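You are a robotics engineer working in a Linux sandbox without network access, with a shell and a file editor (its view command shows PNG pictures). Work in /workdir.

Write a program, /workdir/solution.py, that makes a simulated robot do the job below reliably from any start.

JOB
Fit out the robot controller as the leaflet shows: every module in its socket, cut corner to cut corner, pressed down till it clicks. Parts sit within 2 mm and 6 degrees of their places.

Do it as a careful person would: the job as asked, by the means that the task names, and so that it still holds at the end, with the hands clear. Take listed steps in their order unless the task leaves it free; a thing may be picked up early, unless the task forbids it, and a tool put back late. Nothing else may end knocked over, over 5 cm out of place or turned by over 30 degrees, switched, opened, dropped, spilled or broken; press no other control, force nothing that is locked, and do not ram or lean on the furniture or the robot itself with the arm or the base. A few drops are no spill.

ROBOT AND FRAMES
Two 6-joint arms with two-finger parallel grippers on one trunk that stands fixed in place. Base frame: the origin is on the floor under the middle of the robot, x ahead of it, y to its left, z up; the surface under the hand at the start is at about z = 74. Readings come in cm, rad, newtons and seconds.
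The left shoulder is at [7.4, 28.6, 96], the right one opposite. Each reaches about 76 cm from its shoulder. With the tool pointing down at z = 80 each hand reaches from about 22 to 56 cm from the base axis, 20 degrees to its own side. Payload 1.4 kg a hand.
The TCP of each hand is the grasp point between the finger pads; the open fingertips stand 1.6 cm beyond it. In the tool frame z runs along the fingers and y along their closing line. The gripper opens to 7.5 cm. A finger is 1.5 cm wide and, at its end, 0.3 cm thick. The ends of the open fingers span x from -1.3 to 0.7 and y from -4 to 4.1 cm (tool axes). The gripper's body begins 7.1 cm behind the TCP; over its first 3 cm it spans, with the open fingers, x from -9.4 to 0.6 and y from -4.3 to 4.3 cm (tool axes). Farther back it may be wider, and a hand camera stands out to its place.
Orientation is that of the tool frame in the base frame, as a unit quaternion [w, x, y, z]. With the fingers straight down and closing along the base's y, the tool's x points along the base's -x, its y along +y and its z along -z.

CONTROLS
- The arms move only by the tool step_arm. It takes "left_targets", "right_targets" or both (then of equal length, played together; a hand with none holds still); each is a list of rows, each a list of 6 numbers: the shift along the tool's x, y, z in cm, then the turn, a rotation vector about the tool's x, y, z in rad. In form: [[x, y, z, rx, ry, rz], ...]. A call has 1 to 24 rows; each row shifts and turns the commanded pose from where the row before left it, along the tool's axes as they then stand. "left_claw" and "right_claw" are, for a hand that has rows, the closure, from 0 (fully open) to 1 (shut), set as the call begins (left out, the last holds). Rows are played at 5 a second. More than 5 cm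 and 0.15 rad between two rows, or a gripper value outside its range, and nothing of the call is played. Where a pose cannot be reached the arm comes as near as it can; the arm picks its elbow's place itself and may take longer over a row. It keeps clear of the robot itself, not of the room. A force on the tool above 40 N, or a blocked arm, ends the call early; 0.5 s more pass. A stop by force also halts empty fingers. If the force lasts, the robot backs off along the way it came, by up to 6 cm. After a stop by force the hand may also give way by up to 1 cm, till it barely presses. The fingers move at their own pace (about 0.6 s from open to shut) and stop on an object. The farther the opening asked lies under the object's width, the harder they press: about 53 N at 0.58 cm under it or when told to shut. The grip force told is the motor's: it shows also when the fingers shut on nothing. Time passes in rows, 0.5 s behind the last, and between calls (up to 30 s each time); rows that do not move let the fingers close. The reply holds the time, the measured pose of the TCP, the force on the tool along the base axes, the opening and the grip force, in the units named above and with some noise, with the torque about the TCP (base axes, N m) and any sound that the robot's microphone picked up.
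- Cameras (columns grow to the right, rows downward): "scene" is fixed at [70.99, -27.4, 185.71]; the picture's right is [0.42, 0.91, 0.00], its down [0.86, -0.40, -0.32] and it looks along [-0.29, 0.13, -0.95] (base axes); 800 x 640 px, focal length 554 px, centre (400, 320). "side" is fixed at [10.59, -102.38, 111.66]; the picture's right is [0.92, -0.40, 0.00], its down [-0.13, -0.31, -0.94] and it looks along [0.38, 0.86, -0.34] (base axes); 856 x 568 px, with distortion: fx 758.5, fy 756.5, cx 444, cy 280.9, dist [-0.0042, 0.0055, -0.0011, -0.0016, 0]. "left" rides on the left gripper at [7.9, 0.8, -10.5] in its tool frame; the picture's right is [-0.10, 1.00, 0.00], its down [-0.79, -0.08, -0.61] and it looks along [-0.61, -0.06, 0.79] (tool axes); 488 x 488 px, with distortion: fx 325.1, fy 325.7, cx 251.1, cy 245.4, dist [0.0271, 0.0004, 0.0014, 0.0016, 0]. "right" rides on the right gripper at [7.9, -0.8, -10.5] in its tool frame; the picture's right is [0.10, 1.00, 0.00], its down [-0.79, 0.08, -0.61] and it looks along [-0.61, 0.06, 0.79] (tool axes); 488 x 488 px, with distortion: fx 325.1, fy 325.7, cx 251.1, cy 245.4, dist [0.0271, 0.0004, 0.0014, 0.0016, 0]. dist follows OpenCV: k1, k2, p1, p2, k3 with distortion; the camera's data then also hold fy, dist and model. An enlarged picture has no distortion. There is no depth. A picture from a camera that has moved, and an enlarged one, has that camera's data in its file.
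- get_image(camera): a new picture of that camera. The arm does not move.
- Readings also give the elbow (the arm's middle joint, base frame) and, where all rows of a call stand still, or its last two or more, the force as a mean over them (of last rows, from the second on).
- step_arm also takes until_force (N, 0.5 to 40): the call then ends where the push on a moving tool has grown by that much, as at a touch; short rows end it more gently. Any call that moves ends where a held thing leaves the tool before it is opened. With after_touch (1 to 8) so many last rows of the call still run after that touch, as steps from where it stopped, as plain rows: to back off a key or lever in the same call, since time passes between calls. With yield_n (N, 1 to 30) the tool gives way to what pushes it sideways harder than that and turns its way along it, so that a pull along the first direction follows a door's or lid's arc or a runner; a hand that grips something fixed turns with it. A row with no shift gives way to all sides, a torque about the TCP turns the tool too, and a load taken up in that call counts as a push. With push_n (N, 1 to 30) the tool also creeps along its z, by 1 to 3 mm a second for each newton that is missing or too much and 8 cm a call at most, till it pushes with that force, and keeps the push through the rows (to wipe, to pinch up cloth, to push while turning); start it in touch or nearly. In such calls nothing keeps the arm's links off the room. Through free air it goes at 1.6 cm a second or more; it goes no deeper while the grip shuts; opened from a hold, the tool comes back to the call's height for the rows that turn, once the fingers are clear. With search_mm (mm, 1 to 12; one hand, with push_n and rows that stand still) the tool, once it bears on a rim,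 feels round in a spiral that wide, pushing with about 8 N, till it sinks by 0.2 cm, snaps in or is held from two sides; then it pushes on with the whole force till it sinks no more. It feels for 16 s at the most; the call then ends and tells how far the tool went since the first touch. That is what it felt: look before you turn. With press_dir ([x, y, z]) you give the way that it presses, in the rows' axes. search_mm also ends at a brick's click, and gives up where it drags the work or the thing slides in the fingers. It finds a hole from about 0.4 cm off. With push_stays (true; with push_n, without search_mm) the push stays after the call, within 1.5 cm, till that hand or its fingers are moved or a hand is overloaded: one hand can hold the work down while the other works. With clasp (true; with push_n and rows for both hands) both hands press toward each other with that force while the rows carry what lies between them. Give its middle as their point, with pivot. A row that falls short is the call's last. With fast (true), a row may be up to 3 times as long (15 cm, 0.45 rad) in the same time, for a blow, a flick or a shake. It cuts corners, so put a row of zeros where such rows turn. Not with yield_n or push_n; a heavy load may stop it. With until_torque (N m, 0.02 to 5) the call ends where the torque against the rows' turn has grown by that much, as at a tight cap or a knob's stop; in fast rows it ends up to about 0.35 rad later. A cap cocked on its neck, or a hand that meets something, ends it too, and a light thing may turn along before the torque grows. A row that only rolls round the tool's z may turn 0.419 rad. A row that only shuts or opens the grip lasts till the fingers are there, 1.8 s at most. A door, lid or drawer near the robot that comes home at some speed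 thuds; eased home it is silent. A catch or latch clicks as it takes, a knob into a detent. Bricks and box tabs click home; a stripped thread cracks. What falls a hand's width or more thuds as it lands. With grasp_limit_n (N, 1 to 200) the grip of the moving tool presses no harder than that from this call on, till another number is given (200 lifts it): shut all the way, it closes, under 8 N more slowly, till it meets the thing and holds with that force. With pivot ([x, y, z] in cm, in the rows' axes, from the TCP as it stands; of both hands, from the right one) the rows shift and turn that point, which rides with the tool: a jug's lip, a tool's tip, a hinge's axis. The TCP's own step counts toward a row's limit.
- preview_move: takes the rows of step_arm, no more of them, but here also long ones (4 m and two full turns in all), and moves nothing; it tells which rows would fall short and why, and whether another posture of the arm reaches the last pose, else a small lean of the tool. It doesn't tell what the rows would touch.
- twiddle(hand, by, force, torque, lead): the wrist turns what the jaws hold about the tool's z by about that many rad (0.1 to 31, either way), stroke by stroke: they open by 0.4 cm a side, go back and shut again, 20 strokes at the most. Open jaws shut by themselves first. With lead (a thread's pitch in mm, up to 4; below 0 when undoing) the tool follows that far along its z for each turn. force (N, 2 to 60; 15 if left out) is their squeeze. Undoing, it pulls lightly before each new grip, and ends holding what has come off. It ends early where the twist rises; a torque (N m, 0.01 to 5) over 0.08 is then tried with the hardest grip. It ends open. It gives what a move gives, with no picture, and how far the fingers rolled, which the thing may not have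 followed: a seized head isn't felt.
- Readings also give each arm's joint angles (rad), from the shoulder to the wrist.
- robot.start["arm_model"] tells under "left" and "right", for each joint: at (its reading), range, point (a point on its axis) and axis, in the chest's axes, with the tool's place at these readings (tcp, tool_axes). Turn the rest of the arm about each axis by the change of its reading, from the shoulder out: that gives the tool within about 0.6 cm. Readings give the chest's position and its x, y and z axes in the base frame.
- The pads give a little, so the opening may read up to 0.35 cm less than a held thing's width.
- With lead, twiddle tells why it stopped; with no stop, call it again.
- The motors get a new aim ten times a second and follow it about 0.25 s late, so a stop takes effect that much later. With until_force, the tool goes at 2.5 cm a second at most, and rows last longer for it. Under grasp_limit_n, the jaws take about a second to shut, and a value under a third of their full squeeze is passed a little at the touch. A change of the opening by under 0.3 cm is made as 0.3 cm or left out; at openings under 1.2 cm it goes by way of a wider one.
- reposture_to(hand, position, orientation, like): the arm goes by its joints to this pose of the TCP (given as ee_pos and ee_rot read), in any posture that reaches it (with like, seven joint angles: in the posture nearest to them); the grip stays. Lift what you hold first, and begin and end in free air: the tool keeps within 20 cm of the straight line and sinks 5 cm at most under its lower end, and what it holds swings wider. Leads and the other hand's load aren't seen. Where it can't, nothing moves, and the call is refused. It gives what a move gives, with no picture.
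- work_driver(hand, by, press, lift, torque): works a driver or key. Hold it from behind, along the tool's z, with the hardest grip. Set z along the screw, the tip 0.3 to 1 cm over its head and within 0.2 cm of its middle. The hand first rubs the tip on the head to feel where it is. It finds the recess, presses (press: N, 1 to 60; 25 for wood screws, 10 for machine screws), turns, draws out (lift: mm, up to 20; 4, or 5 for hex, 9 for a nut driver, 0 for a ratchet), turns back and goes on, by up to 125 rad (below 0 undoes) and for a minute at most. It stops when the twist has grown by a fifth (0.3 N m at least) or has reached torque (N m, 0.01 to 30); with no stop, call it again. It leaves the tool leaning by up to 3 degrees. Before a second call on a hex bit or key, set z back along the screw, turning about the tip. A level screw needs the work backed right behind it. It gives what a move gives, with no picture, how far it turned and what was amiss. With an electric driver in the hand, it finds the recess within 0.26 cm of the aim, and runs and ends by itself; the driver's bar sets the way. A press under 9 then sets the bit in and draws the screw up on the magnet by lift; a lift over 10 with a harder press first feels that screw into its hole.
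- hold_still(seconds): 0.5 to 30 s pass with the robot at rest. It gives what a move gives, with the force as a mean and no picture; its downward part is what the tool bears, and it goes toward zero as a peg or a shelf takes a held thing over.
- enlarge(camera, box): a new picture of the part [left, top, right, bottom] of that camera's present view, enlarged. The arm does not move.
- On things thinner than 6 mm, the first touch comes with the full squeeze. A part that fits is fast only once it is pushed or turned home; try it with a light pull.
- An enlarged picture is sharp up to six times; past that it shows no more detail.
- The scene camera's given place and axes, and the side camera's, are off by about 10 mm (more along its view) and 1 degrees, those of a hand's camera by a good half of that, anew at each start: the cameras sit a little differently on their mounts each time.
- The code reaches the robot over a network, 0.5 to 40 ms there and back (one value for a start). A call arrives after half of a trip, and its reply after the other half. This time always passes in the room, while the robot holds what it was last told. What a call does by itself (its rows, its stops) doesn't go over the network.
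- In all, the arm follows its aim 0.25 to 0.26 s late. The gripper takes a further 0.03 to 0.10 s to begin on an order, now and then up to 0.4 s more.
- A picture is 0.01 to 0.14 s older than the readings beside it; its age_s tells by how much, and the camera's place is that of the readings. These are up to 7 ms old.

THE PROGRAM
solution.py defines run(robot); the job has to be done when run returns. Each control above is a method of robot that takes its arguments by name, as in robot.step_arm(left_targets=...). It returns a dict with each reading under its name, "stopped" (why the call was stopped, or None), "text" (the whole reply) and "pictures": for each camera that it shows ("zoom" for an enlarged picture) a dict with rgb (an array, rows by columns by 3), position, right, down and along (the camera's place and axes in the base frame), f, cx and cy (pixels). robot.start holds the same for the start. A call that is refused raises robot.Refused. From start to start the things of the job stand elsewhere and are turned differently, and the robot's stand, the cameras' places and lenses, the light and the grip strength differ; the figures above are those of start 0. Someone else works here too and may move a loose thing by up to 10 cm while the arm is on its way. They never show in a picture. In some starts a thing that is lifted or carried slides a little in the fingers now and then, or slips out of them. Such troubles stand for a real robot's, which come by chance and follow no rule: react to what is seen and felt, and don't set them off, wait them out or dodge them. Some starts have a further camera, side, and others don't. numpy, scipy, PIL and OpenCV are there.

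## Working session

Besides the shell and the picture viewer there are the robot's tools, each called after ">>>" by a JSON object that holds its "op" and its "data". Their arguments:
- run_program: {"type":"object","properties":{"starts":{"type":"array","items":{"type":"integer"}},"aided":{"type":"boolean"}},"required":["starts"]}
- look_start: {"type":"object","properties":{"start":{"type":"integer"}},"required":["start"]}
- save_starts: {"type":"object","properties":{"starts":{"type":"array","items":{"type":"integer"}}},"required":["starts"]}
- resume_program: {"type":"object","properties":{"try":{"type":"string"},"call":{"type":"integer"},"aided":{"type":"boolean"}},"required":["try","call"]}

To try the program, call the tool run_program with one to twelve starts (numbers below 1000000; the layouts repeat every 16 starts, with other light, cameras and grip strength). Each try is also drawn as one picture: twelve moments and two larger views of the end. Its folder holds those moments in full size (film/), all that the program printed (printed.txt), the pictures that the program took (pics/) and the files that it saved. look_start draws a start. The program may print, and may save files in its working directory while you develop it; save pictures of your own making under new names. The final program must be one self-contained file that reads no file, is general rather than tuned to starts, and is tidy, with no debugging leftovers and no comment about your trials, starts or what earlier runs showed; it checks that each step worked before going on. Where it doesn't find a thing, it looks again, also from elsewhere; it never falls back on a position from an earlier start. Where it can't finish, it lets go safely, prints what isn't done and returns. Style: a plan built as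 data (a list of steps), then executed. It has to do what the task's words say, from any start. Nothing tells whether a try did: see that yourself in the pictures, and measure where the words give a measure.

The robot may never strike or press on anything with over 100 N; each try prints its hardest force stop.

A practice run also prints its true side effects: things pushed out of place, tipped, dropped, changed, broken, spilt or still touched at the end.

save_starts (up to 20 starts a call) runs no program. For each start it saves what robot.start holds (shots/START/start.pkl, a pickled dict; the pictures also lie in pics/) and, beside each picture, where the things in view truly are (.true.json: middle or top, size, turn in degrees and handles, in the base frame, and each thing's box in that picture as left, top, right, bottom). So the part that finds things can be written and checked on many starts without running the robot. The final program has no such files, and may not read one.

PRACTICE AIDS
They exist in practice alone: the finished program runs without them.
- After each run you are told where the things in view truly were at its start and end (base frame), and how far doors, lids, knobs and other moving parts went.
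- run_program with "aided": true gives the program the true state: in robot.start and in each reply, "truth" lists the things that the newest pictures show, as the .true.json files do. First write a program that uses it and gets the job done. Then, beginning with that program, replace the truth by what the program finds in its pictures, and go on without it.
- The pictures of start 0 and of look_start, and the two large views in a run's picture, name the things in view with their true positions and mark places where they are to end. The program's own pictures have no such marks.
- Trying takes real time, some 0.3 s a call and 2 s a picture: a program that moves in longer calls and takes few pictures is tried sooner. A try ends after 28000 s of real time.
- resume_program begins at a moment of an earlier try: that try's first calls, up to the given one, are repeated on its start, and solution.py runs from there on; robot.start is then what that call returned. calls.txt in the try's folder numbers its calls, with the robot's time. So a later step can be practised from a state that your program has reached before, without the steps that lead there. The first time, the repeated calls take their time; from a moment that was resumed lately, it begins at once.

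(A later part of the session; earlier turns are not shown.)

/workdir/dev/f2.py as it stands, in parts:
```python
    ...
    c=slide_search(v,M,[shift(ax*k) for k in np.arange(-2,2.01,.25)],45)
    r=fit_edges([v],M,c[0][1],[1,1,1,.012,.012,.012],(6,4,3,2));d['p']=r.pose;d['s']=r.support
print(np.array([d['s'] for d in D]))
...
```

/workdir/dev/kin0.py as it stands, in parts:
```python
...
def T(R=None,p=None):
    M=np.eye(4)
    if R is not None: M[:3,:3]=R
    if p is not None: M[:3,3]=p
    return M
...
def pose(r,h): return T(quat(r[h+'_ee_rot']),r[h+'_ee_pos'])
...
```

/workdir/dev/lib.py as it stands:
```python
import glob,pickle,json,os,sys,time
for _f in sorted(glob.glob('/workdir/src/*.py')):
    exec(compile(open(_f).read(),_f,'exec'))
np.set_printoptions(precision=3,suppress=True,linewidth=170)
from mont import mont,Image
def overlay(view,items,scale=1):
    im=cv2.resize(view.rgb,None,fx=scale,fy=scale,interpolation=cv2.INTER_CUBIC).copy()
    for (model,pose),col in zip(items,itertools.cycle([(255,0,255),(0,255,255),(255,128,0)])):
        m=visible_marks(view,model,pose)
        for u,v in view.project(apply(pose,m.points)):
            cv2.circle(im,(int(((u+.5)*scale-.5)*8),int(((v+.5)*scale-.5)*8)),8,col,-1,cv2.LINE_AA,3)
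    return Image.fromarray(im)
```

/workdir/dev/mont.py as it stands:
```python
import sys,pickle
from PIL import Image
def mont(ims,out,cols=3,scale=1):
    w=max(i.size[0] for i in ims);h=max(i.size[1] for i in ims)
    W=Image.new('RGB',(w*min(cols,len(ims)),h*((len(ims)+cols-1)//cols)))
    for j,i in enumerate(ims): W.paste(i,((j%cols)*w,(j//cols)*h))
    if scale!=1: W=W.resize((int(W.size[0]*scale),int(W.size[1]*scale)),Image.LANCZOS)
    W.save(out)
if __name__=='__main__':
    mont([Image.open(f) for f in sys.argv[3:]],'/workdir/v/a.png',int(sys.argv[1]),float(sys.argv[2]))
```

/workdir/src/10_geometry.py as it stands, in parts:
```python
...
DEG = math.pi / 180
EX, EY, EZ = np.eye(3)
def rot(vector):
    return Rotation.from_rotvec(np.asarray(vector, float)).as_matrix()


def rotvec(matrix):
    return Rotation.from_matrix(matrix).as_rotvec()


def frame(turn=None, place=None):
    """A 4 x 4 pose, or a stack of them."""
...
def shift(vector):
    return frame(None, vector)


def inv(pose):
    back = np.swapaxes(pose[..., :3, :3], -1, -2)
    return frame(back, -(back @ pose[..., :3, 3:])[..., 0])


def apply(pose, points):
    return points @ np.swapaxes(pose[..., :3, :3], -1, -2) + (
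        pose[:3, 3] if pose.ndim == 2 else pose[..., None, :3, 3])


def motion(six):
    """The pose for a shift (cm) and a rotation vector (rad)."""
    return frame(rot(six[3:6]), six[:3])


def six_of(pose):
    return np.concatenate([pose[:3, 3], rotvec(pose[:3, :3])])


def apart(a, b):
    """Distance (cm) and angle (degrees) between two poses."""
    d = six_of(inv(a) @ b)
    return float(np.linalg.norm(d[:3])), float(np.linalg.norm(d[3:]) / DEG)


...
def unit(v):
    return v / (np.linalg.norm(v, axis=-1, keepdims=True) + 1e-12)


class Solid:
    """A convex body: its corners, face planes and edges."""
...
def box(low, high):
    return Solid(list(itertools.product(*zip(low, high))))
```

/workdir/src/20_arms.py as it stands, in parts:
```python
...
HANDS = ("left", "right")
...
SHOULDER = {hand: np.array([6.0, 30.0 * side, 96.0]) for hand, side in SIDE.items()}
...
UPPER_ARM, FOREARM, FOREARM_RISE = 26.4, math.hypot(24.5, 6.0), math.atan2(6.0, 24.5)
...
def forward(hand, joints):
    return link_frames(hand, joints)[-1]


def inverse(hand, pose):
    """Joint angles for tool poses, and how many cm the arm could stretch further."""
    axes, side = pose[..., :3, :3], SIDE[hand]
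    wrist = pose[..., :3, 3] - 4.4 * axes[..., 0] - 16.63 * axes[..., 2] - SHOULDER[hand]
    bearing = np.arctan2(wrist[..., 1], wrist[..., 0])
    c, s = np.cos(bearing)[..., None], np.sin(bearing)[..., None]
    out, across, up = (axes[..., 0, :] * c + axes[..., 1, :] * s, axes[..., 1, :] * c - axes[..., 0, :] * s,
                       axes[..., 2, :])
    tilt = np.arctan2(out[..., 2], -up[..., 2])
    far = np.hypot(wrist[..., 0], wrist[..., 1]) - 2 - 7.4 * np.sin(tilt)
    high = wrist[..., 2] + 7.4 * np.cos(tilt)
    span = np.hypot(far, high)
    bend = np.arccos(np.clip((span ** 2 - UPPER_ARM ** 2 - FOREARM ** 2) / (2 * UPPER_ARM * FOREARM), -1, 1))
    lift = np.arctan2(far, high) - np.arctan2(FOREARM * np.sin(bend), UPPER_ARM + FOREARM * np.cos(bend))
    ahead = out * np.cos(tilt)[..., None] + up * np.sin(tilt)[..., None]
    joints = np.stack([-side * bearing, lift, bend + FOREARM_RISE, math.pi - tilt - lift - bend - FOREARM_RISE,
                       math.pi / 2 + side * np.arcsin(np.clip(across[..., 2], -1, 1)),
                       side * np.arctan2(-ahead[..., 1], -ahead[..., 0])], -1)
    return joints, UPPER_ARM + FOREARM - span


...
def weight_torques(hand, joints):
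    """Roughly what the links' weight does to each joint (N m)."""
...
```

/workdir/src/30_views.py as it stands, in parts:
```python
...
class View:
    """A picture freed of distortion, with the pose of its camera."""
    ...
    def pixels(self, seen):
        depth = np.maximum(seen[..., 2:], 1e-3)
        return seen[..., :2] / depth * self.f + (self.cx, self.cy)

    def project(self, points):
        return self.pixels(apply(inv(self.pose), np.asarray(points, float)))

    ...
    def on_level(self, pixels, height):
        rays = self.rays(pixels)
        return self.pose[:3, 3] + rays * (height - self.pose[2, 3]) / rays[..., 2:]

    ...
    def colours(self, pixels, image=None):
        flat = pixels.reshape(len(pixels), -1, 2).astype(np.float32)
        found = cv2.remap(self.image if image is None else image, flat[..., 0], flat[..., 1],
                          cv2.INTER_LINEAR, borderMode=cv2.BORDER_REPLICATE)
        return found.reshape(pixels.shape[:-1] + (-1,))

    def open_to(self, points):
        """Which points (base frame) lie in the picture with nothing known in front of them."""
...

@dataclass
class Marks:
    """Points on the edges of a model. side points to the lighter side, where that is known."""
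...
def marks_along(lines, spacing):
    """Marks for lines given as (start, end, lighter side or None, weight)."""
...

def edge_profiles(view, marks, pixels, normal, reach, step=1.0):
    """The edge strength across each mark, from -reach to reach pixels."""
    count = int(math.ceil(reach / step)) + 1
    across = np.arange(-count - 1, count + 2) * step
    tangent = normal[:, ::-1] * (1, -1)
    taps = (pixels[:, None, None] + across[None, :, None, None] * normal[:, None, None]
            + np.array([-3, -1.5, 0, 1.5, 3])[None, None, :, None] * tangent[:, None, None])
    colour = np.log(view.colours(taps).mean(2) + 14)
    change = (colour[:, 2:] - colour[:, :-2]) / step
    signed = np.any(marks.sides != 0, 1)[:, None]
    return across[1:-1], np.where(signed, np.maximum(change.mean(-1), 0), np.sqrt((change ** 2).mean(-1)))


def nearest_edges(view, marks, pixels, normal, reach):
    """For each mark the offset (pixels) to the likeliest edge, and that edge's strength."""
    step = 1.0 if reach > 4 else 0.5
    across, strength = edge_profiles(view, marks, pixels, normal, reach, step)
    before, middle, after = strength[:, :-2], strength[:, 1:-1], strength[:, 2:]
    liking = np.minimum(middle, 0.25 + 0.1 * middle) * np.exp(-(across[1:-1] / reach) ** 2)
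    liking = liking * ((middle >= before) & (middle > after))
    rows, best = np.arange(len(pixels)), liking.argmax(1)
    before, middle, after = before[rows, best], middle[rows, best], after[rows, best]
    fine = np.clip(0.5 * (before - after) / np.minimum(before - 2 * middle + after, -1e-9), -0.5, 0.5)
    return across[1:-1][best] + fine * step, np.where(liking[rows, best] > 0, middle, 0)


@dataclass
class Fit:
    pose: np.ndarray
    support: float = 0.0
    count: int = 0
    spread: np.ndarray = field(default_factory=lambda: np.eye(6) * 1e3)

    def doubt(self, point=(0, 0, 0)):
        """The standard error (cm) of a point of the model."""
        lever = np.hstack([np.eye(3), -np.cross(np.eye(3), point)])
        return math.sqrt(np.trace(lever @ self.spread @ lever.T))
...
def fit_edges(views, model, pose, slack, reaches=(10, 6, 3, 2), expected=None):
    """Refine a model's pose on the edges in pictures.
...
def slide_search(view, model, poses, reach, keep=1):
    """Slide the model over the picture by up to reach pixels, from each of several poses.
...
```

View /workdir/v/a.png

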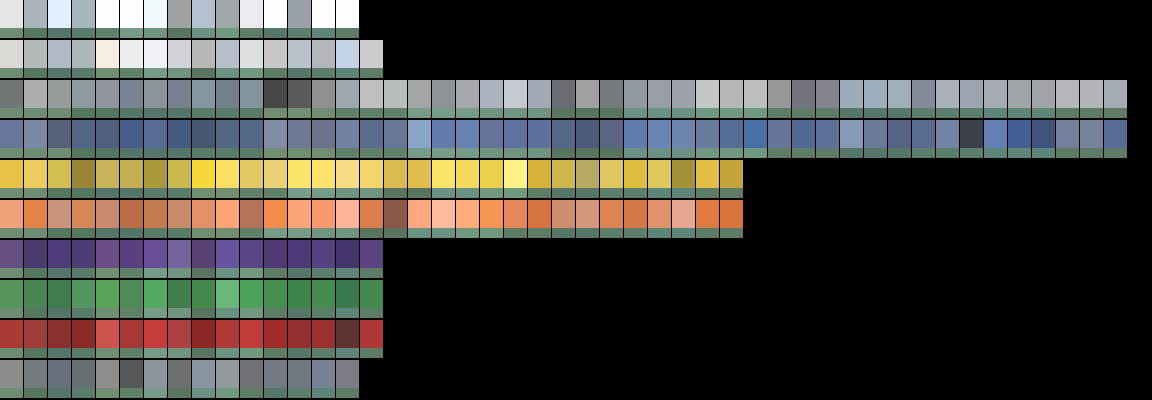

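View /workdir/shots/4/pics/000_scene.png

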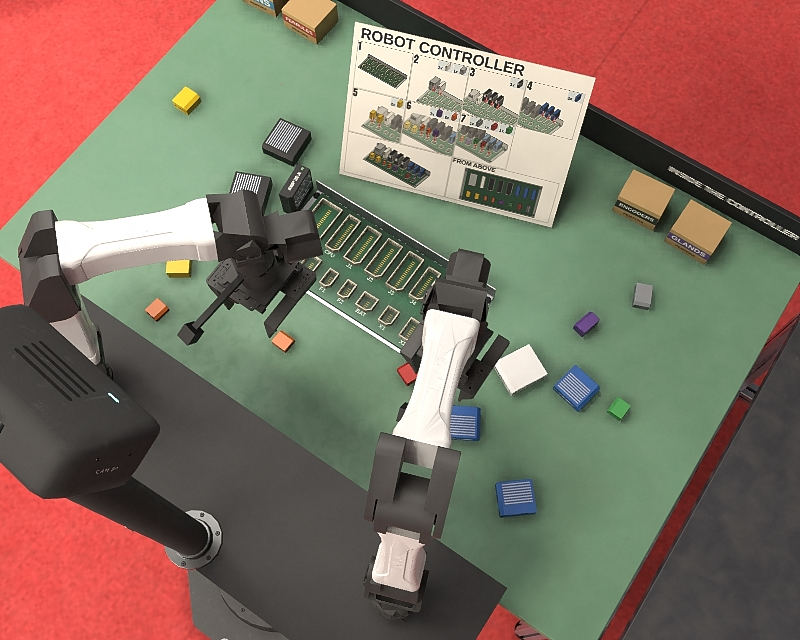

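View /workdir/shots/0/pics/000_side.png

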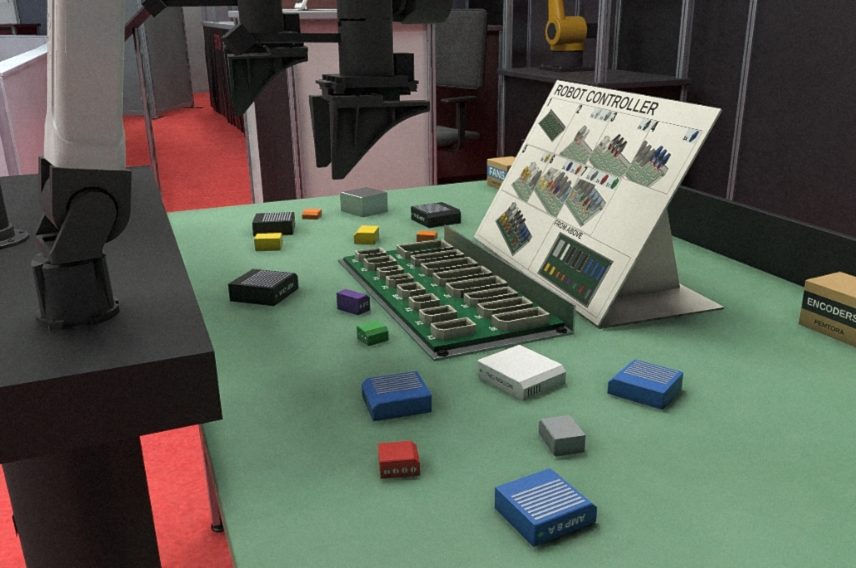

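```bash
cd /workdir/dev && cat > l1.py <<'E'
from lib import *
for st,cam,px in((4,'scene',[(355,22),(596,76),(552,227),(340,172)]),(0,'side',[(556,80),(722,108),(600,324),(474,236)])):
    d=pickle.load(open(f'/workdir/shots/{st}/start.pkl','rb'));v=View(d['pictures'][cam])
    def P(x):
        W,H,l=x[3:];return apply(frame(rot([0,0,x[2]]),[*x[:2],74.1]),np.array([(H*np.sin(l),W/2,H*np.cos(l)),(H*np.sin(l),-W/2,H*np.cos(l)),(0,-W/2,0),(0,W/2,0)]))
    s=least_squares(lambda x:(v.project(P(x))-px).ravel(),[68,0,0,42,30,.4]);print(s.x,s.x[5]/DEG,s.fun.std())
    if st==0: print(apply(inv(frame(rot([0,0,s.x[2]]),[*s.x[:2],74.1])),v.on_level(np.array([(723,308.)]),74.1)))
    # table corners
for st,px in((4,[(0,255),(598,640)]),(0,[(607,134),(75,343)])):
    d=pickle.load(open(f'/workdir/shots/{st}/start.pkl','rb'));v=View(d['pictures']['scene']);print(v.on_level(np.array(px,float),74))
print(v.on_level(np.array([(207,287),(580,145.)]),86),v.on_level(np.array([(205,275),(583,122.)]),92))
for st in range(16):
    d=pickle.load(open(f'/workdir/shots/{st}/start.pkl','rb'));print(st,np.round(d['pictures']['scene']['position']),np.round(d['left_ee_pos']),np.round(d['right_ee_pos']),d['pictures']['scene']['f'])
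E
python3 l1.py
```

```text
[73.165  4.091  0.318 42.013 30.294  0.504] 28.87437765625693 0.6818529566085306
[65.25  -8.289 -0.058 41.986 30.063  0.515] 29.495414759936132 0.27306601806468017
[[ 18.217 -21.903   0.   ]]
[[ 16.746  66.349  74.   ]
 [ 20.32  -59.353  74.   ]]
[[ 15.585  53.002  74.   ]
 [ 13.287 -75.625  74.   ]]
[[ 19.125 -44.425  86.   ]
 [ 21.504  37.709  86.   ]] [[ 19.838 -42.975  92.   ]
 [ 19.999  37.161  92.   ]]
0 [ 71. -27. 186.] [ 27.   5. 101.] [ 32. -23.  97.] 554.0
1 [ 18.  -8. 197.] [31. 11. 97.] [ 30. -13.  97.] 695.7
2 [ 60. -21. 195.] [28. 43. 97.] [ 28. -19. 103.] 628.6
3 [ 15. -21. 198.] [29. 42. 97.] [ 30. -26.  97.] 618.4
4 [ -0. -35. 222.] [ 26.   9. 101.] [ 34. -19.  97.] 879.2
5 [ 27.   5. 230.] [30. 14. 97.] [ 30. -14.  97.] 834.8
6 [ 20.  11. 196.] [27. 45. 97.] [ 25. -48.  97.] 714.2
7 [ 18.  -9. 194.] [24. 49. 97.] [ 31. -11.  99.] 602.4
8 [  8.  19. 228.] [33. 21. 97.] [ 28. -44.  97.] 879.2
9 [ 17. -11. 189.] [25. 47. 97.] [ 31. -13.  97.] 694.1
10 [ 71.  16. 185.] [32. 10. 97.] [ 33. -22.  97.] 616.9
11 [ 26.  37. 188.] [33. 22. 97.] [ 28. -44.  97.] 684.5
12 [ 26.   9. 194.] [23. 49. 98.] [ 29. -43.  97.] 617.8
13 [  4.  -2. 227.] [ 27.   6. 100.] [ 23. -49.  97.] 879.2
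14 [ 67.   6. 193.] [ 29.  16. 103.] [ 31. -13.  97.] 655.4
15 [ 16.  15. 192.] [ 27.  19. 103.] [ 29. -41.  96.] 657.8
```

```bash
cd /workdir/dev && cat > l2.py <<'E'
from lib import *
ims=[]
for st,cam in((0,'scene'),(0,'side'),(14,'scene'),(13,'scene'),(12,'scene'),(10,'scene')):
    d=pickle.load(open(f'/workdir/shots/{st}/start.pkl','rb'));v=View(d['pictures'][cam]);im=v.rgb.copy()
    for a,b,_,_ in box((-10,-43,82),(17,43,88)).edges: cv2.line(im,*[tuple(int(x) for x in p) for p in v.project([a,b])],(0,255,255),1)
    ims.append(Image.fromarray(im))
mont(ims,'/workdir/v/a.png',3,.6)
E
python3 l2.py
```

```text
(no output)
```

View /workdir/v/a.png

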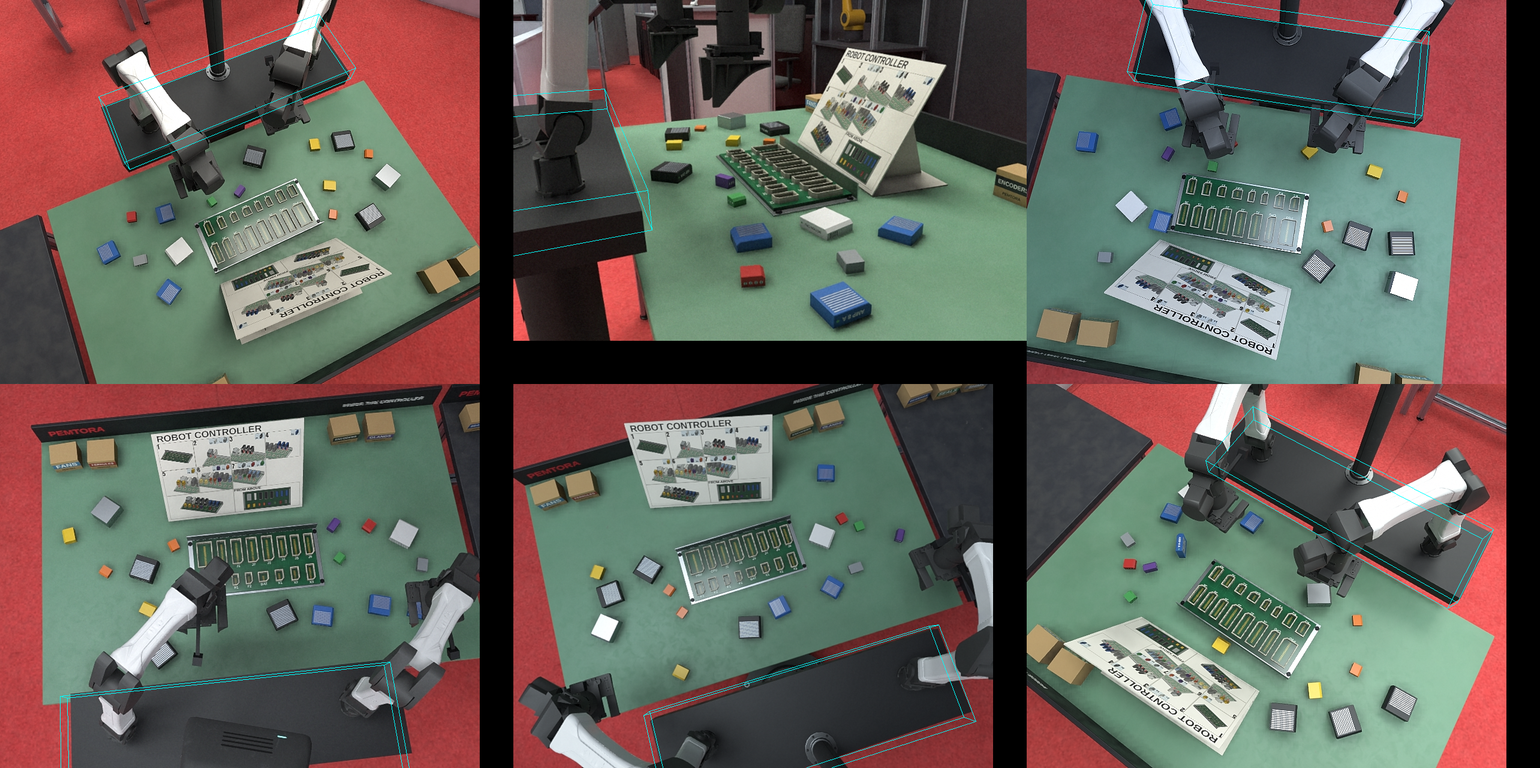

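```bash
cd /workdir
python3 - <<'E'
import re
p='/workdir/src/20_arms.py';s=open(p).read()
s=s.replace('''def inverse(hand, pose):
    """Joint angles for tool poses, and how many cm the arm could stretch further."""''','''def inverse(hand, pose, straightest=0.0):
    """Joint angles for tool poses. Out of reach, the elbow keeps a bend of straightest."""''')
s=s.replace('''    lift = np.arctan2(far, high) -''','''    bend = np.maximum(bend, straightest)
    lift = np.arctan2(far, high) -''')
s=s.replace('''    joints = np.stack([-side * bearing,''','''    return np.stack([-side * bearing,''').replace('''                       math.pi / 2 + side''','''                     math.pi / 2 + side''').replace('''                       side * np.arctan2(-ahead''','''                     side * np.arctan2(-ahead''')
s=s.replace('''    return joints, UPPER_ARM + FOREARM - span
''','')
s+='''

class Kinematics:
    """Where the tool truly is at given joint readings, learnt from what the hand's camera sees.

    The errors are a shifted base, a shifted tool, an offset in each joint and a sag under the arm's weight.
    """

    SLACK = np.array([2, 2, 1, 0.006, 0.006, 0.03] + [0.3] * 3 + [0.02] * 3 + [0.06] * 6 + [0.004] * 3 + [0.02] * 3)
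    FLOOR = np.diag(np.array([0.07] * 3 + [0.003] * 3) ** 2)

    def __init__(self, hand):
        self.hand, self.errors, self.sightings = hand, np.zeros(24), []

    def parts(self, errors):
        base = shift(SHOULDER[self.hand]) @ motion(errors[:6]) @ shift(-SHOULDER[self.hand])
        return base, motion(errors[6:12]), errors[12:18], errors[18:]

    def tool(self, joints, errors=None, torques=None):
        base, tip, offsets, sag = self.parts(self.errors if errors is None else errors)
        torques = weight_torques(self.hand, joints) if torques is None else torques
        return base @ forward(self.hand, joints + offsets + sag * torques) @ tip

    def joints(self, pose, straightest=-1.0, rough=False):
        """The readings at which the tool truly has this pose."""
        base, tip, offsets, sag = self.parts(self.errors)
        ideal = inv(base) @ pose @ inv(tip)
        slip = offsets + sag * weight_torques(self.hand, np.array([0, 0.9, 1.0, 0.8, 1.57, 0]))
        true = inverse(self.hand, ideal, max(0.0, straightest + slip[2]))
        if not rough:
            slip = offsets + sag * weight_torques(self.hand, true - slip)
        return true - slip

    def learn(self, joints, tool, spread):
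        """Take in one sighting of the tool's pose, with its covariance in the tool's axes."""
        self.sightings.append((joints, tool, np.linalg.inv(np.linalg.cholesky(spread + self.FLOOR))))
        joints, tools, scales = map(np.array, zip(*self.sightings))
        torques = weight_torques(self.hand, joints)

        def misses(errors):
            off = inv(self.tool(joints, errors, torques)) @ tools
            return (scales @ np.hstack([off[:, :3, 3], rotvec(off[:, :3, :3])])[..., None])[..., 0]

        for turn in range(4):
            miss = misses(self.errors)
            slope = np.stack([(misses(self.errors + step) - miss).ravel() for step in np.eye(24) * 1e-5], 1) / 1e-5
            trust = 1 / (1 + np.sum(miss ** 2, 1) / 30) if turn or len(miss) > 8 else np.ones(len(miss))
            weighted = slope.T * np.repeat(trust, 6)
            self.errors = self.errors - np.linalg.solve(weighted @ slope + np.diag(self.SLACK ** -2),
                                                        weighted @ miss.ravel() + self.errors / self.SLACK ** 2)
'''
open(p,'w').write(s)
p='/workdir/src/10_geometry.py';s=open(p).read()
s=s.replace('''def apart(a, b):''','''def adjoint(pose):
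    """Carries a small motion from a frame's own axes to those in which its pose is given."""
    turn = pose[:3, :3]
    return np.block([[turn, np.cross(pose[:3, 3], turn.T).T], [np.zeros((3, 3)), turn]])


def apart(a, b):''')
open(p,'w').write(s)
E
cat > src/32_gripper.py <<'E'

# ---------------------------------------------------------------- the gripper, in the tool's axes

WIDEST = 7.5
TIP, FRONT = 1.6, 0.7
# Level by level: z, the x of the finger's flank, and the finger's thickness.
FINGER = np.array([(1.6, -0.4, 0.25), (0.6, -1.3, 0.43), (-0.3, -2.0, 0.59), (-1.1, -2.6, 0.73), (-2.3, -3.6, 1.25),
                   (-3.5, -4.6, 1.75), (-4.3, -5.6, 2.1), (-4.9, -6.6, 2.3)])
FINGER_SOLIDS = [Solid([(x, y, z) for z, flank, thick in levels for x in (FRONT, flank) for y in (0, thick * side)])
                 for side in (1, -1) for levels in (FINGER[:4], np.vstack([FINGER[3:], (-6.6, -9.3, 2.6)]))]
PALM = box((-9.4, -7, -12), (1.2, 7, -5.9))


def gripper_blockers(tool, opening):
    sides = (1, 1, -1, -1)
    fingers = [(solid, tool @ shift(EY * side * opening / 2), 0.12) for solid, side in zip(FINGER_SOLIDS, sides)]
    return fingers + [(PALM, tool, 0.2)]


def finger_points(opening):
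    """Points that outline the fingers."""
    half = [(x, opening / 2 + y * thick, z) for z, flank, thick in FINGER[:6]
            for x, y in ((FRONT, 1), (flank, 0.5), ((FRONT + flank) / 2, 0.9), (FRONT, 0))[:2 + (z < 0) + (z < -2)]]
    return np.vstack([half, np.multiply(half, (1, -1, 1))])


def body_points(opening):
    """Points that outline the rest of the hand, camera included."""
    wide = max(4.2, opening / 2 + 2.4)
    rails = [(x, y, z) for x, z in ((FRONT, -6.4), (-9.3, -5.6)) for y in np.linspace(-wide, wide, 5)]
    rails += [(x, y, z) for x, z in ((FRONT, -8.8), (-9.3, -8.8), (-8.8, -11.3)) for y in (-4.2, -1.4, 1.4, 4.2)]
    roots = [(x, y * (opening / 2 + out), z) for y in (1, -1)
             for x, out, z in ((FRONT, 2.3, -4.9), (-2.5, 2.3, -4.9), (-5.6, 1, -4.3), (-7.4, 1, -5.1))]
    camera = [(x, y, z) for x, z in ((8.9, -10.2), (10.4, -11.8), (8.9, -13.3)) for y in (-1.4, 1.4)]
    return np.array(rails + roots + camera + [(3, 0, -11.4), (5.5, 0, -11.4), (7.5, 0, -11.2)])


class FingerModel:
    """The outline of the fingers as the hand's camera sees it."""

    OUTER = ((0.25, 1.6), (0.73, -1.1), (2.05, -4.2))
    FLANK = ((FRONT, 1.6), (-0.36, 1.6), (-0.75, 1.2), (-1.29, 0.6), (-1.77, 0.0), (-3.68, -3.0))

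    def __init__(self, opening):
        lines = []
        for side in (1, -1):
            y = side * opening / 2
            outer = [np.array([FRONT, y + side * thick, z]) for thick, z in self.OUTER]
            flank = [np.array([x, y, z]) for x, z in self.FLANK]
            lines += [(a, b, side * EY, 1) for a, b in zip(outer, outer[1:])]
            lines += [(a, b, -side * EY, 1) for a, b in zip(flank, flank[1:])] + [(flank[0], outer[0], EZ, 3)]
        self.all_marks = marks_along(lines, 0.2)

    def marks(self, eye, focal):
        return self.all_marks
E
cd dev && cat > k2.py <<'E'
from lib import *
from kin0 import pose as rp,joints as rj
TB=pickle.load(open('trueboard.pkl','rb'));K={k.name:k for k in KINDS}
def find_fingers(views,op):
    M=FingerModel(op);best=[]
    for v in views[:3]:
        ax=unit(np.array([.7,0,1.6])-v.pose[:3,3])
        c=slide_search(v,M,[shift(ax*k) for k in np.arange(-2,2.01,.25)],45)
        best.append(fit_edges(views,M,c[0][1],[1,1,1,.004,.004,.004],(5,3,2,2),np.eye(4)))
    return max(best,key=lambda f:f.support)
for st in(12,6,3):
    L=pickle.load(open(f'/workdir/runs/004_start{st}/log.pkl','rb'));tr=pickle.load(open(f'/workdir/runs/004_start{st}/truth.pkl','rb'));B,MP=TB[st]
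    for h in HANDS:
        E=[e for e in L if e['tag']=='cal' and e.get('cam')==h];vs=[]
        for e in E[:6]:
            v=View(e['pic']);v.pose=inv(rp(e['state'],h))@v.pose;vs.append(v)
        f=find_fingers(vs,7.5);mount=inv(f.pose)@vs[0].pose;kin=Kinematics(h);print(st,h,len(E),'fingers',round(f.support,2),six_of(f.pose)[:3]);out=[];dz=[]
        for i,e in enumerate(E):
            q=rj(e['state'],h);tool=kin.tool(q);v=View(e['pic'],tool@mount);v.blockers=gripper_blockers(tool,7.5);t0=time.time()
            if i<3:
                c=slide_search(v,BOARD,[B@frame(rot([0,0,a*DEG]),[0,0,z]) for a in np.arange(-8,8.1,2) for z in(-2,-1,0,1,2)],90 if i==0 else 50,2)
                r=max((fit_edges([v],BOARD,p,[2,2,2,.1,.1,.1],(8,6,4,3,2,2)) for _,p in c[:6]),key=lambda r:r.support)
            else: r=fit_edges([v],BOARD,slide_search(v,BOARD,[B],20)[0][1],[1,1,1,.03,.03,.03],(6,4,3,2,2))
            seen=B@inv(r.pose)@tool;out.append((r.support,r.count,*apart(seen,tool)))
            A=adjoint(inv(tool)@r.pose)
            if r.support>.6 and i<10:kin.learn(q,seen,A@r.spread@A.T)
            v.pose=seen@mount;v.blockers=gripper_blockers(seen,7.5)
            if r.support>.8:
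              for t,p in zip(tr,MP):
                k=K[t['name']]
                if np.linalg.norm(p[:2,3]-B[:2,3])<24 and v.open_to(apply(p,k.skin)).mean()>.9:
                    m=fit_edges([v],k,p,[1,.05,.05,.01,.005,.005],(8,5,3,2))
                    if m.support>.6:dz.append(m.pose[2,3]-p[2,3])
        print(np.array(out).T[:,:16].round(2));print('err',kin.errors[:3],kin.errors[3:6]/DEG,kin.errors[6:9],'\n',kin.errors[9:]/DEG,'dz',np.median(dz),len(dz),np.std(dz));o=[]
        for e in [e for e in L if e['tag']=='modh' and e.get('cam')==h]:
            tool=kin.tool(rj(e['state'],h));v=View(e['pic'],tool@mount);v.blockers=gripper_blockers(tool,7.5)
            i=np.argmin([np.linalg.norm(p[:2,3]-tool[:2,3]) for p in MP]);k=K[tr[i]['name']];c=slide_search(v,k,[MP[i]],25)
            if c: m=fit_edges([v],k,c[0][1],[1,1,1,.03,.03,.03],(6,4,3,2));o.append([*MP[i][:2,3],m.support,*(m.pose[:3,3]-MP[i][:3,3]),*rotvec(m.pose[:3,:3]@MP[i][:3,:3].T)/DEG])
        if st==12:print(np.array(o).round(2))
        else: print(np.median(np.array(o),0)[2:],np.array(o).std(0)[2:])
E
python3 k2.py
```

```text
12 left 36 fingers 0.66 [-0.231  0.356  0.395]
[[  0.71   0.74   0.67   0.71   0.34   0.74   0.71   0.69   0.71   0.77   0.71   0.74   0.76   0.75   0.7    0.62]
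 [950.   998.   736.   848.   827.   635.   958.   496.   847.   517.   760.   799.   603.   568.   708.   756.  ]
 [  0.53   0.95   1.89   0.32   2.83   0.7    1.71   0.56   1.18   0.61   0.64   0.18   0.33   0.23   0.15   0.3 ]
 [  6.76   2.02   3.93   0.21   1.07   0.33   1.89   0.63   1.52   1.03   0.72   0.19   0.35   0.04   0.27   0.26]]
err [-2.769  0.126 -0.445] [ 0.593 -0.26  -0.138] [-0.29  -0.255 -0.292] 
 [ 0.334  0.207  0.257  0.556  0.5   -0.667 -6.937  1.485  0.261  0.    -0.086  0.178  1.111  1.627  0.   ] dz nan 0 nan
[[46.5  52.52  0.87 -0.03 -0.05 -0.13 -0.3  -0.3  -0.22]
 [33.46  8.96  0.98 -0.03 -0.32 -0.47  0.35 -0.18  0.01]
 [61.44 35.53  0.96 -0.13  0.05 -0.31 -0.2   0.07  0.18]
 [57.2  49.18  0.93 -0.17 -0.19 -0.4  -0.34  0.04 -0.1 ]
 [52.75 30.53  0.96  0.04  0.01 -0.41 -0.29 -0.47 -0.14]
 [26.46 33.63  0.9  -0.16 -0.17 -0.49 -0.37 -0.4   0.45]
 [44.58 28.51  0.92  0.28 -0.22 -0.29  0.02 -0.71 -0.12]]
12 right 36 fingers 0.6 [ 0.14  -0.118 -0.517]
[[  0.57   0.57   0.49   0.31   0.32   0.32   0.37   0.35   0.41   0.35   0.37   0.39   0.47   0.42   0.37   0.41]
 [899.   484.   809.   909.   725.   542.   675.   470.   684.   743.   642.   678.   443.   820.   848.   598.  ]
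 [  1.4    1.25   1.9    2.4    2.55   1.15   1.96   1.69   2.26   2.32   2.08   2.68   0.69   2.2    1.45   2.29]
 [  5.29   2.78   4.15   2.42   1.47   0.97   1.     0.78   2.39   2.46   1.71   1.24   1.91   0.96   1.83   1.12]]
err [0. 0. 0.] [0. 0. 0.] [0. 0. 0.] 
 [0. 0. 0. 0. 0. 0. 0. 0. 0. 0. 0. 0. 0. 0. 0.] dz nan 0 nan
[[ 55.33 -23.04   0.89   0.81   0.34   0.43   2.01  -2.93  -2.29]
 [ 37.91 -20.6    0.68   0.33   0.67   0.3    0.19   0.73  -1.4 ]
 [ 76.38 -31.93   0.49  -0.45   0.25   1.57  -1.87  -0.02  -0.06]
 [ 47.74 -47.96   0.88   0.85  -1.05   0.16   1.72  -1.01  -1.39]
 [ 54.93 -36.21   0.77   0.97  -0.34   0.28   0.14   0.09  -1.57]
 [ 59.24 -31.49   0.81   1.42  -0.23   0.72   0.73  -0.31  -1.83]
 [ 41.74 -30.04   0.8    0.61   0.06  -0.19   0.77  -0.57  -1.56]]
6 left 36 fingers 0.61 [ 1.25  -0.294 -0.549]
[[  0.33   0.38   0.78   0.75   0.69   0.68   0.64   0.76   0.64   0.68   0.79   0.67   0.74   0.63   0.64   0.7 ]
 [751.   805.   560.   493.   685.   773.   820.   703.   501.   690.   619.   631.   511.   758.   596.   584.  ]
 [  2.92   4.12   0.89   0.48   0.38   0.24   0.11   0.41   0.45   0.51   0.17   0.25   0.17   0.31   0.33   0.04]
 [  1.84   5.28   7.12   0.29   0.25   0.46   0.24   0.5    1.18   0.67   0.33   0.34   0.45   0.39   0.46   0.41]]
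err [ 2.13   0.024 -1.223] [ 0.086 -0.214 -0.048] [-0.15   0.057  0.095] 
 [-0.362  0.386 -0.318  0.193 -0.75  -0.176  6.12   1.332  2.287  0.     0.067 -0.134  0.616 -0.115  0.   ] dz nan 0 nan
[ 0.864  0.311  0.369 -0.302  0.228 -0.424 -0.106] [0.097 0.203 0.261 0.272 0.428 0.455 0.086]
6 right 36 fingers 0.66 [-0.256 -0.037 -0.527]
[[  0.7    0.62   0.61   0.65   0.71   0.64   0.71   0.69   0.7    0.73   0.69   0.66   0.6    0.59   0.61   0.64]
 [704.   932.   734.   606.   643.   750.   781.   832.   564.   523.   724.   695.   822.   895.   768.   734.  ]
 [  1.45   0.33   0.26   0.16   0.31   0.21   0.12   0.09   0.32   0.13   0.12   0.07   0.07   0.14   0.12   0.13]
 [  3.34   0.75   0.23   0.65   0.23   0.31   0.31   0.25   0.53   0.22   0.11   0.22   0.3    0.18   0.08   0.4 ]]
err [ 1.467  0.105 -0.512] [ 0.046 -0.455  0.117] [-0.129 -0.04  -0.077] 
 [-0.147 -0.019  0.005  0.466 -0.344  0.648  3.07   1.555 -0.361  0.     0.041 -0.018 -0.251  0.508  0.   ] dz nan 0 nan
[ 0.814  0.068 -0.283 -0.154 -0.173 -0.01   0.047] [0.124 0.329 0.371 0.464 0.333 0.595 0.198]
3 left 36 fingers 0.62 [ 0.283 -0.576  0.102]
[[  0.61   0.74   0.6    0.62   0.62   0.62   0.64   0.67   0.65   0.63   0.59   0.61   0.64   0.82   0.69   0.64]
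 [661.   477.   327.   779.   791.   459.   348.   307.   451.   354.   754.   453.   323.   171.   266.   732.  ]
 [  1.24   0.88   0.55   0.14   0.46   0.41   0.5    0.27   0.11   0.28   0.26   0.09   0.42   0.36   0.13   0.21]
 [  2.37   1.62   0.49   0.46   0.57   0.54   1.5    0.1    0.29   0.63   0.2    0.06   0.5    0.33   0.4    0.39]]
err [ 0.855 -0.095 -0.348] [-0.249 -0.132 -0.25 ] [-0.199 -0.009  0.027] 
 [ 0.431  0.106 -0.127  1.    -0.339  0.383  0.782  3.883  1.238  0.     0.018  0.105  0.031  0.915  0.   ] dz nan 0 nan
[ 0.911  0.222  0.136 -0.567  0.196 -0.344 -0.185] [0.026 0.174 0.094 0.085 0.336 0.351 0.138]
3 right 36 fingers 0.79 [-1.021 -1.064 -0.004]
[[  0.63   0.65   0.69   0.72   0.71   0.65   0.64   0.63   0.65   0.67   0.64   0.67   0.74   0.65   0.68   0.66]
 [922.   771.   955.   705.   943.   971.   650.   640.   756.   629.   671.   809.   600.   899.   787.   662.  ]
 [  0.75   0.27   0.22   0.08   0.17   0.28   0.19   0.1    0.12   0.2    0.19   0.08   0.1    0.12   0.01   0.04]
 [  2.52   0.3    0.21   0.64   0.16   0.43   0.34   0.29   0.22   0.37   0.23   0.1    0.26   0.32   0.25   0.22]]
err [ 0.817  0.153 -0.357] [-0.369 -0.372  0.037] [-0.063  0.109 -0.141] 
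 [-0.373  0.393 -0.039  0.148 -0.439  0.715  1.128  1.138  0.743  0.     0.037  0.028 -0.027  0.451  0.   ] dz nan 0 nan
[ 0.91  -0.007 -0.087 -0.295 -0.306  0.054 -0.016] [0.228 0.283 0.519 0.081 0.389 0.287 0.169]
numpy/_core/fromnumeric.py:3860: RuntimeWarning: Mean of empty slice.
  return _methods._mean(a, axis=axis, dtype=dtype,
numpy/_core/_methods.py:144: RuntimeWarning: invalid value encountered in scalar divide
  ret = ret.dtype.type(ret / rcount)
numpy/_core/_methods.py:222: RuntimeWarning: Degrees of freedom <= 0 for slice
  ret = _var(a, axis=axis, dtype=dtype, out=out, ddof=ddof,
numpy/_core/_methods.py:180: RuntimeWarning: invalid value encountered in divide
  arrmean = um.true_divide(arrmean, div, out=arrmean,
numpy/_core/_methods.py:214: RuntimeWarning: invalid value encountered in scalar divide
  ret = ret.dtype.type(ret / rcount)
```

```bash
cd /workdir/dev && cat em.py && cat > k3.py <<'E'
exec(open('k2.py').read().split('for st in(12')[0])
st,h=3,'left';L=pickle.load(open(f'/workdir/runs/004_start{st}/log.pkl','rb'));B,MP=TB[st]
E=[e for e in L if e['tag']=='cal' and e.get('cam')==h];vs=[]
for e in E[:6]:
    v=View(e['pic']);v.pose=inv(rp(e['state'],h))@v.pose;vs.append(v)
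f=find_fingers(vs,7.5);mount=inv(f.pose)@vs[0].pose;ims=[overlay(vs[0],[(FingerModel(7.5),f.pose)],1.6)]
e=E[0];tool=rp(e['state'],h);v=View(e['pic'],tool@mount);v.blockers=gripper_blockers(tool,7.5)
c=slide_search(v,BOARD,[B@frame(rot([0,0,a*DEG]),[0,0,z]) for a in np.arange(-8,8.1,2) for z in(-2,-1,0,1,2)],90,2)
r=max((fit_edges([v],BOARD,p,[2,2,2,.1,.1,.1],(8,6,4,3,2,2)) for _,p in c[:6]),key=lambda r:r.support);print(r.support,fit_edges([v],BOARD,r.pose,[2,2,2,.1,.1,.1],(3,3,2,2)).support)
mont(ims+[overlay(v,[(BOARD,r.pose)],1.6)],'/workdir/v/a.png',2,1)
E
python3 k3.py
```

```text
from ba2 import *
p=np.array([-15.0,-9.8,-5.3,-.6,4.1,8.5,12.6,16.7,-15.8,-11.2,-6.6,-2.6,1.8,6.6,11.3,16.0]+[.6]*10+[.49,.49,.6,.5,.5,.5]+[3.74]*8+[-5.06]*8+[.35,.17,1.25,.33,.05])
b=B(p)
F=pickle.load(open('fits.pkl','rb'));OUT={}
for st in F:
    L={e['n']:e for e in pickle.load(open(f'/workdir/runs/004_start{st}/log.pkl','rb'))}
    for h in('left','right'):
        rows=[]
        for n,pose,sup,cnt in F[st]:
            e=L[n]
            if e['cam']!=h: continue
            v=View(e['pic']);tool=kin0.pose(e['state'],h);v.blockers=blockers(tool)
            r=fit_edges([v],b,pose,[3,3,3,.1,.1,.1],(5,3,2,2));rows.append([e,v,r,tool])
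        top=np.percentile([r[2].support for r in rows],90)
        for rep in range(2):
          good=[r for r in rows if r[2].support>.82*top]
          for r in rows:
            if r[2].support>.88*top: continue
            for g in sorted(good,key=lambda g:apart(g[3],r[3])[1])[:4]:
                for sc,ps in slide_search(r[1],b,[g[2].pose],40,2):
                    q=fit_edges([r[1]],b,ps,[3,3,3,.1,.1,.1],(8,8,5,3,2,2))
                    if q.support>r[2].support: r[2]=q
        print(st,h,top,np.sort([r[2].support for r in rows])[:12])
        OUT[st,h]=[dict(n=e['n'],tag=e['tag'],q=kin0.joints(e['state'],h),tool=tool,cam=v.pose,board=r.pose,sup=r.support/top,cmd=e['cmd'][h],spread=r.spread) for e,v,r,tool in rows]
pickle.dump(OUT,open('em.pkl','wb'))
0.6068142475411686 0.6061187396859691
```

View /workdir/v/a.png

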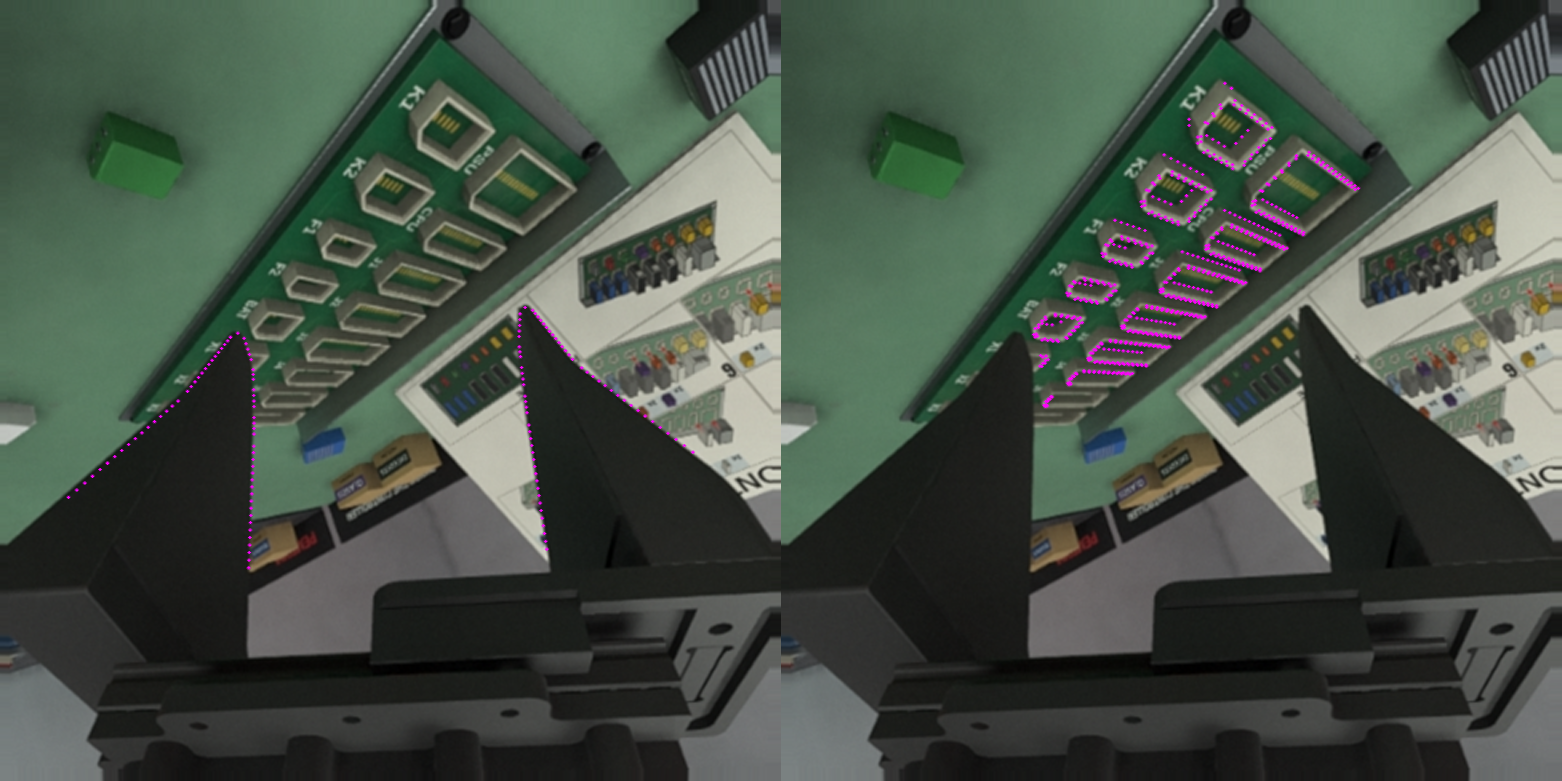

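```bash
cd /workdir && python3 - <<'E'
p='/workdir/src/30_views.py';s=open(p).read()
a=s.index('def edge_profiles');b=s.index('@dataclass\nclass Fit')
s=s[:a]+'''def nearest_edges(view, marks, pixels, normal, reach):
    """For each mark the offset (pixels) to the likeliest edge within reach, and that edge's contrast."""
    step = 1.0 if reach > 4 else 0.5
    count = int(math.ceil(reach / step)) + 2
    across = np.arange(-count, count + 1) * step
    tangent = normal[:, ::-1] * (1, -1)
    taps = (pixels[:, None, None] + across[None, :, None, None] * normal[:, None, None]
            + np.array([-3, -1.5, 0, 1.5, 3])[None, None, :, None] * tangent[:, None, None])
    colour = view.colours(taps).mean(2)
    change = (colour[:, 2:] - colour[:, :-2]) / step
    signed = np.any(marks.sides != 0, 1)[:, None]
    slope = np.where(signed, np.maximum(change.mean(-1), 0), np.sqrt((change ** 2).mean(-1)))
    before, middle, after, across = slope[:, :-2], slope[:, 1:-1], slope[:, 2:], across[2:-2]
    contrast = middle / (colour[:, 2:-2].mean(-1) + 14)
    liking = np.minimum(contrast, 0.25 + 0.1 * contrast) * np.exp(-(across / reach) ** 2)
    liking = liking * ((middle >= before) & (middle > after))
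    best = np.arange(len(pixels)), liking.argmax(1)
    bow = np.minimum(before[best] - 2 * middle[best] + after[best], -1e-9)
    fine = np.clip(0.5 * (before[best] - after[best]) / bow, -0.5, 0.5)
    return across[best[1]] + fine * step, np.where(liking[best] > 0, contrast[best], 0)


'''+s[b:]
open(p,'w').write(s)
E
cd dev; sed -i 's/(6,4,3,2));d\[/(8,6,4,3,2));d[/' f2.py; python3 f2.py | tail -4; cat ba2.py | head -40
```

```text
3 32 0.9010786020632036
4 32 0.9014234413108284
[0.252 0.35  0.449 0.56  0.661 0.793 1.055 1.302 1.555 1.805 2.057] [-0.398 -0.777 -1.323 -1.805 -2.445 -3.098 -3.732 -4.497]
[ 0.033 -0.081  0.001  0.016 -0.009 -0.037] [0.384 0.351 0.601 0.173 0.09  0.242]
from ba import *
import kin0
def blockers(tool): return [(box([-9.5,-7,-14],[1,7,-6.8]),tool,0)]+[(Solid([(x,s*y,z) for x,y,z in[(.7,3.6,1.7),(-1.4,3.6,1.7),(.7,4.2,1.7),(-1.4,4.2,1.7),(.7,3.6,-7),(-7,3.6,-7),(.7,6.5,-7),(-7,6.5,-7)]]),tool,.6) for s in(1,-1)]
if __name__=='__main__':
    F=pickle.load(open('fits.pkl','rb'));V=[]
    for st in F:
        L={e['n']:e for e in pickle.load(open(f'/workdir/runs/004_start{st}/log.pkl','rb'))}
        for n,pose,sup,cnt in F[st]:
            e=L[n]
            if sup>.59 and e['tag']!='back':
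                v=View(e['pic'])
                if e['cam']!='scene': v.blockers=blockers(kin0.pose(e['state'],e['cam']))
                V.append([v,pose,e['cam']=='scene'])
        del L
    print(len(V));p=p0.copy()
    for it in range(8):
        b=B(p);J=np.stack([(B(p+np.eye(len(p))[k]*.01,b.counts).m.points-b.m.points)/.01 for k in range(len(p))],-1)
        A=np.eye(len(p))*1e-0;g=np.zeros(len(p));sup=[]
        for item in V:
            v,pose,sc=item
            r=fit_edges([v],b,pose,[3,3,3,.1,.1,.1],(3,2));item[1]=pose=r.pose;sup.append(r.support)
            m=visible_marks(v,b,pose);seen,px,nm=image_marks(v,m,pose)
            miss,stg=nearest_edges(v,m,px,nm,3 if it<4 else 2)
            sl=np.column_stack([nm,-np.sum(nm*seen[:,:2],1)/seen[:,2]]);sl=(sl*v.f/seen[:,2:])@(inv(v.pose)@pose)[:3,:3]
            Jp=np.hstack([sl,np.cross(m.points,sl)]);Jm=np.einsum('ni,nik->nk',sl,J[m.lines])
            w=np.clip((stg-.015)/.06,0,1)/(1+(miss/1.5)**2)**2*(v.f/seen[:,2]>22)*(3 if sc else 1)
            if w.sum()<30: continue
            H=np.linalg.inv(Jp.T@(Jp*w[:,None])+np.eye(6)*1e-3);Cc=Jp.T@(Jm*w[:,None])
            A+=Jm.T@(Jm*w[:,None])-Cc.T@H@Cc;g+=Jm.T@(w*miss)-Cc.T@H@(Jp.T@(w*miss))
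        p=p+np.linalg.solve(A,g);print(np.mean(sup),p[48:])
    print(p[:16],p[16:32],p[32:48],sep='\n');np.save('board.npy',p)
```

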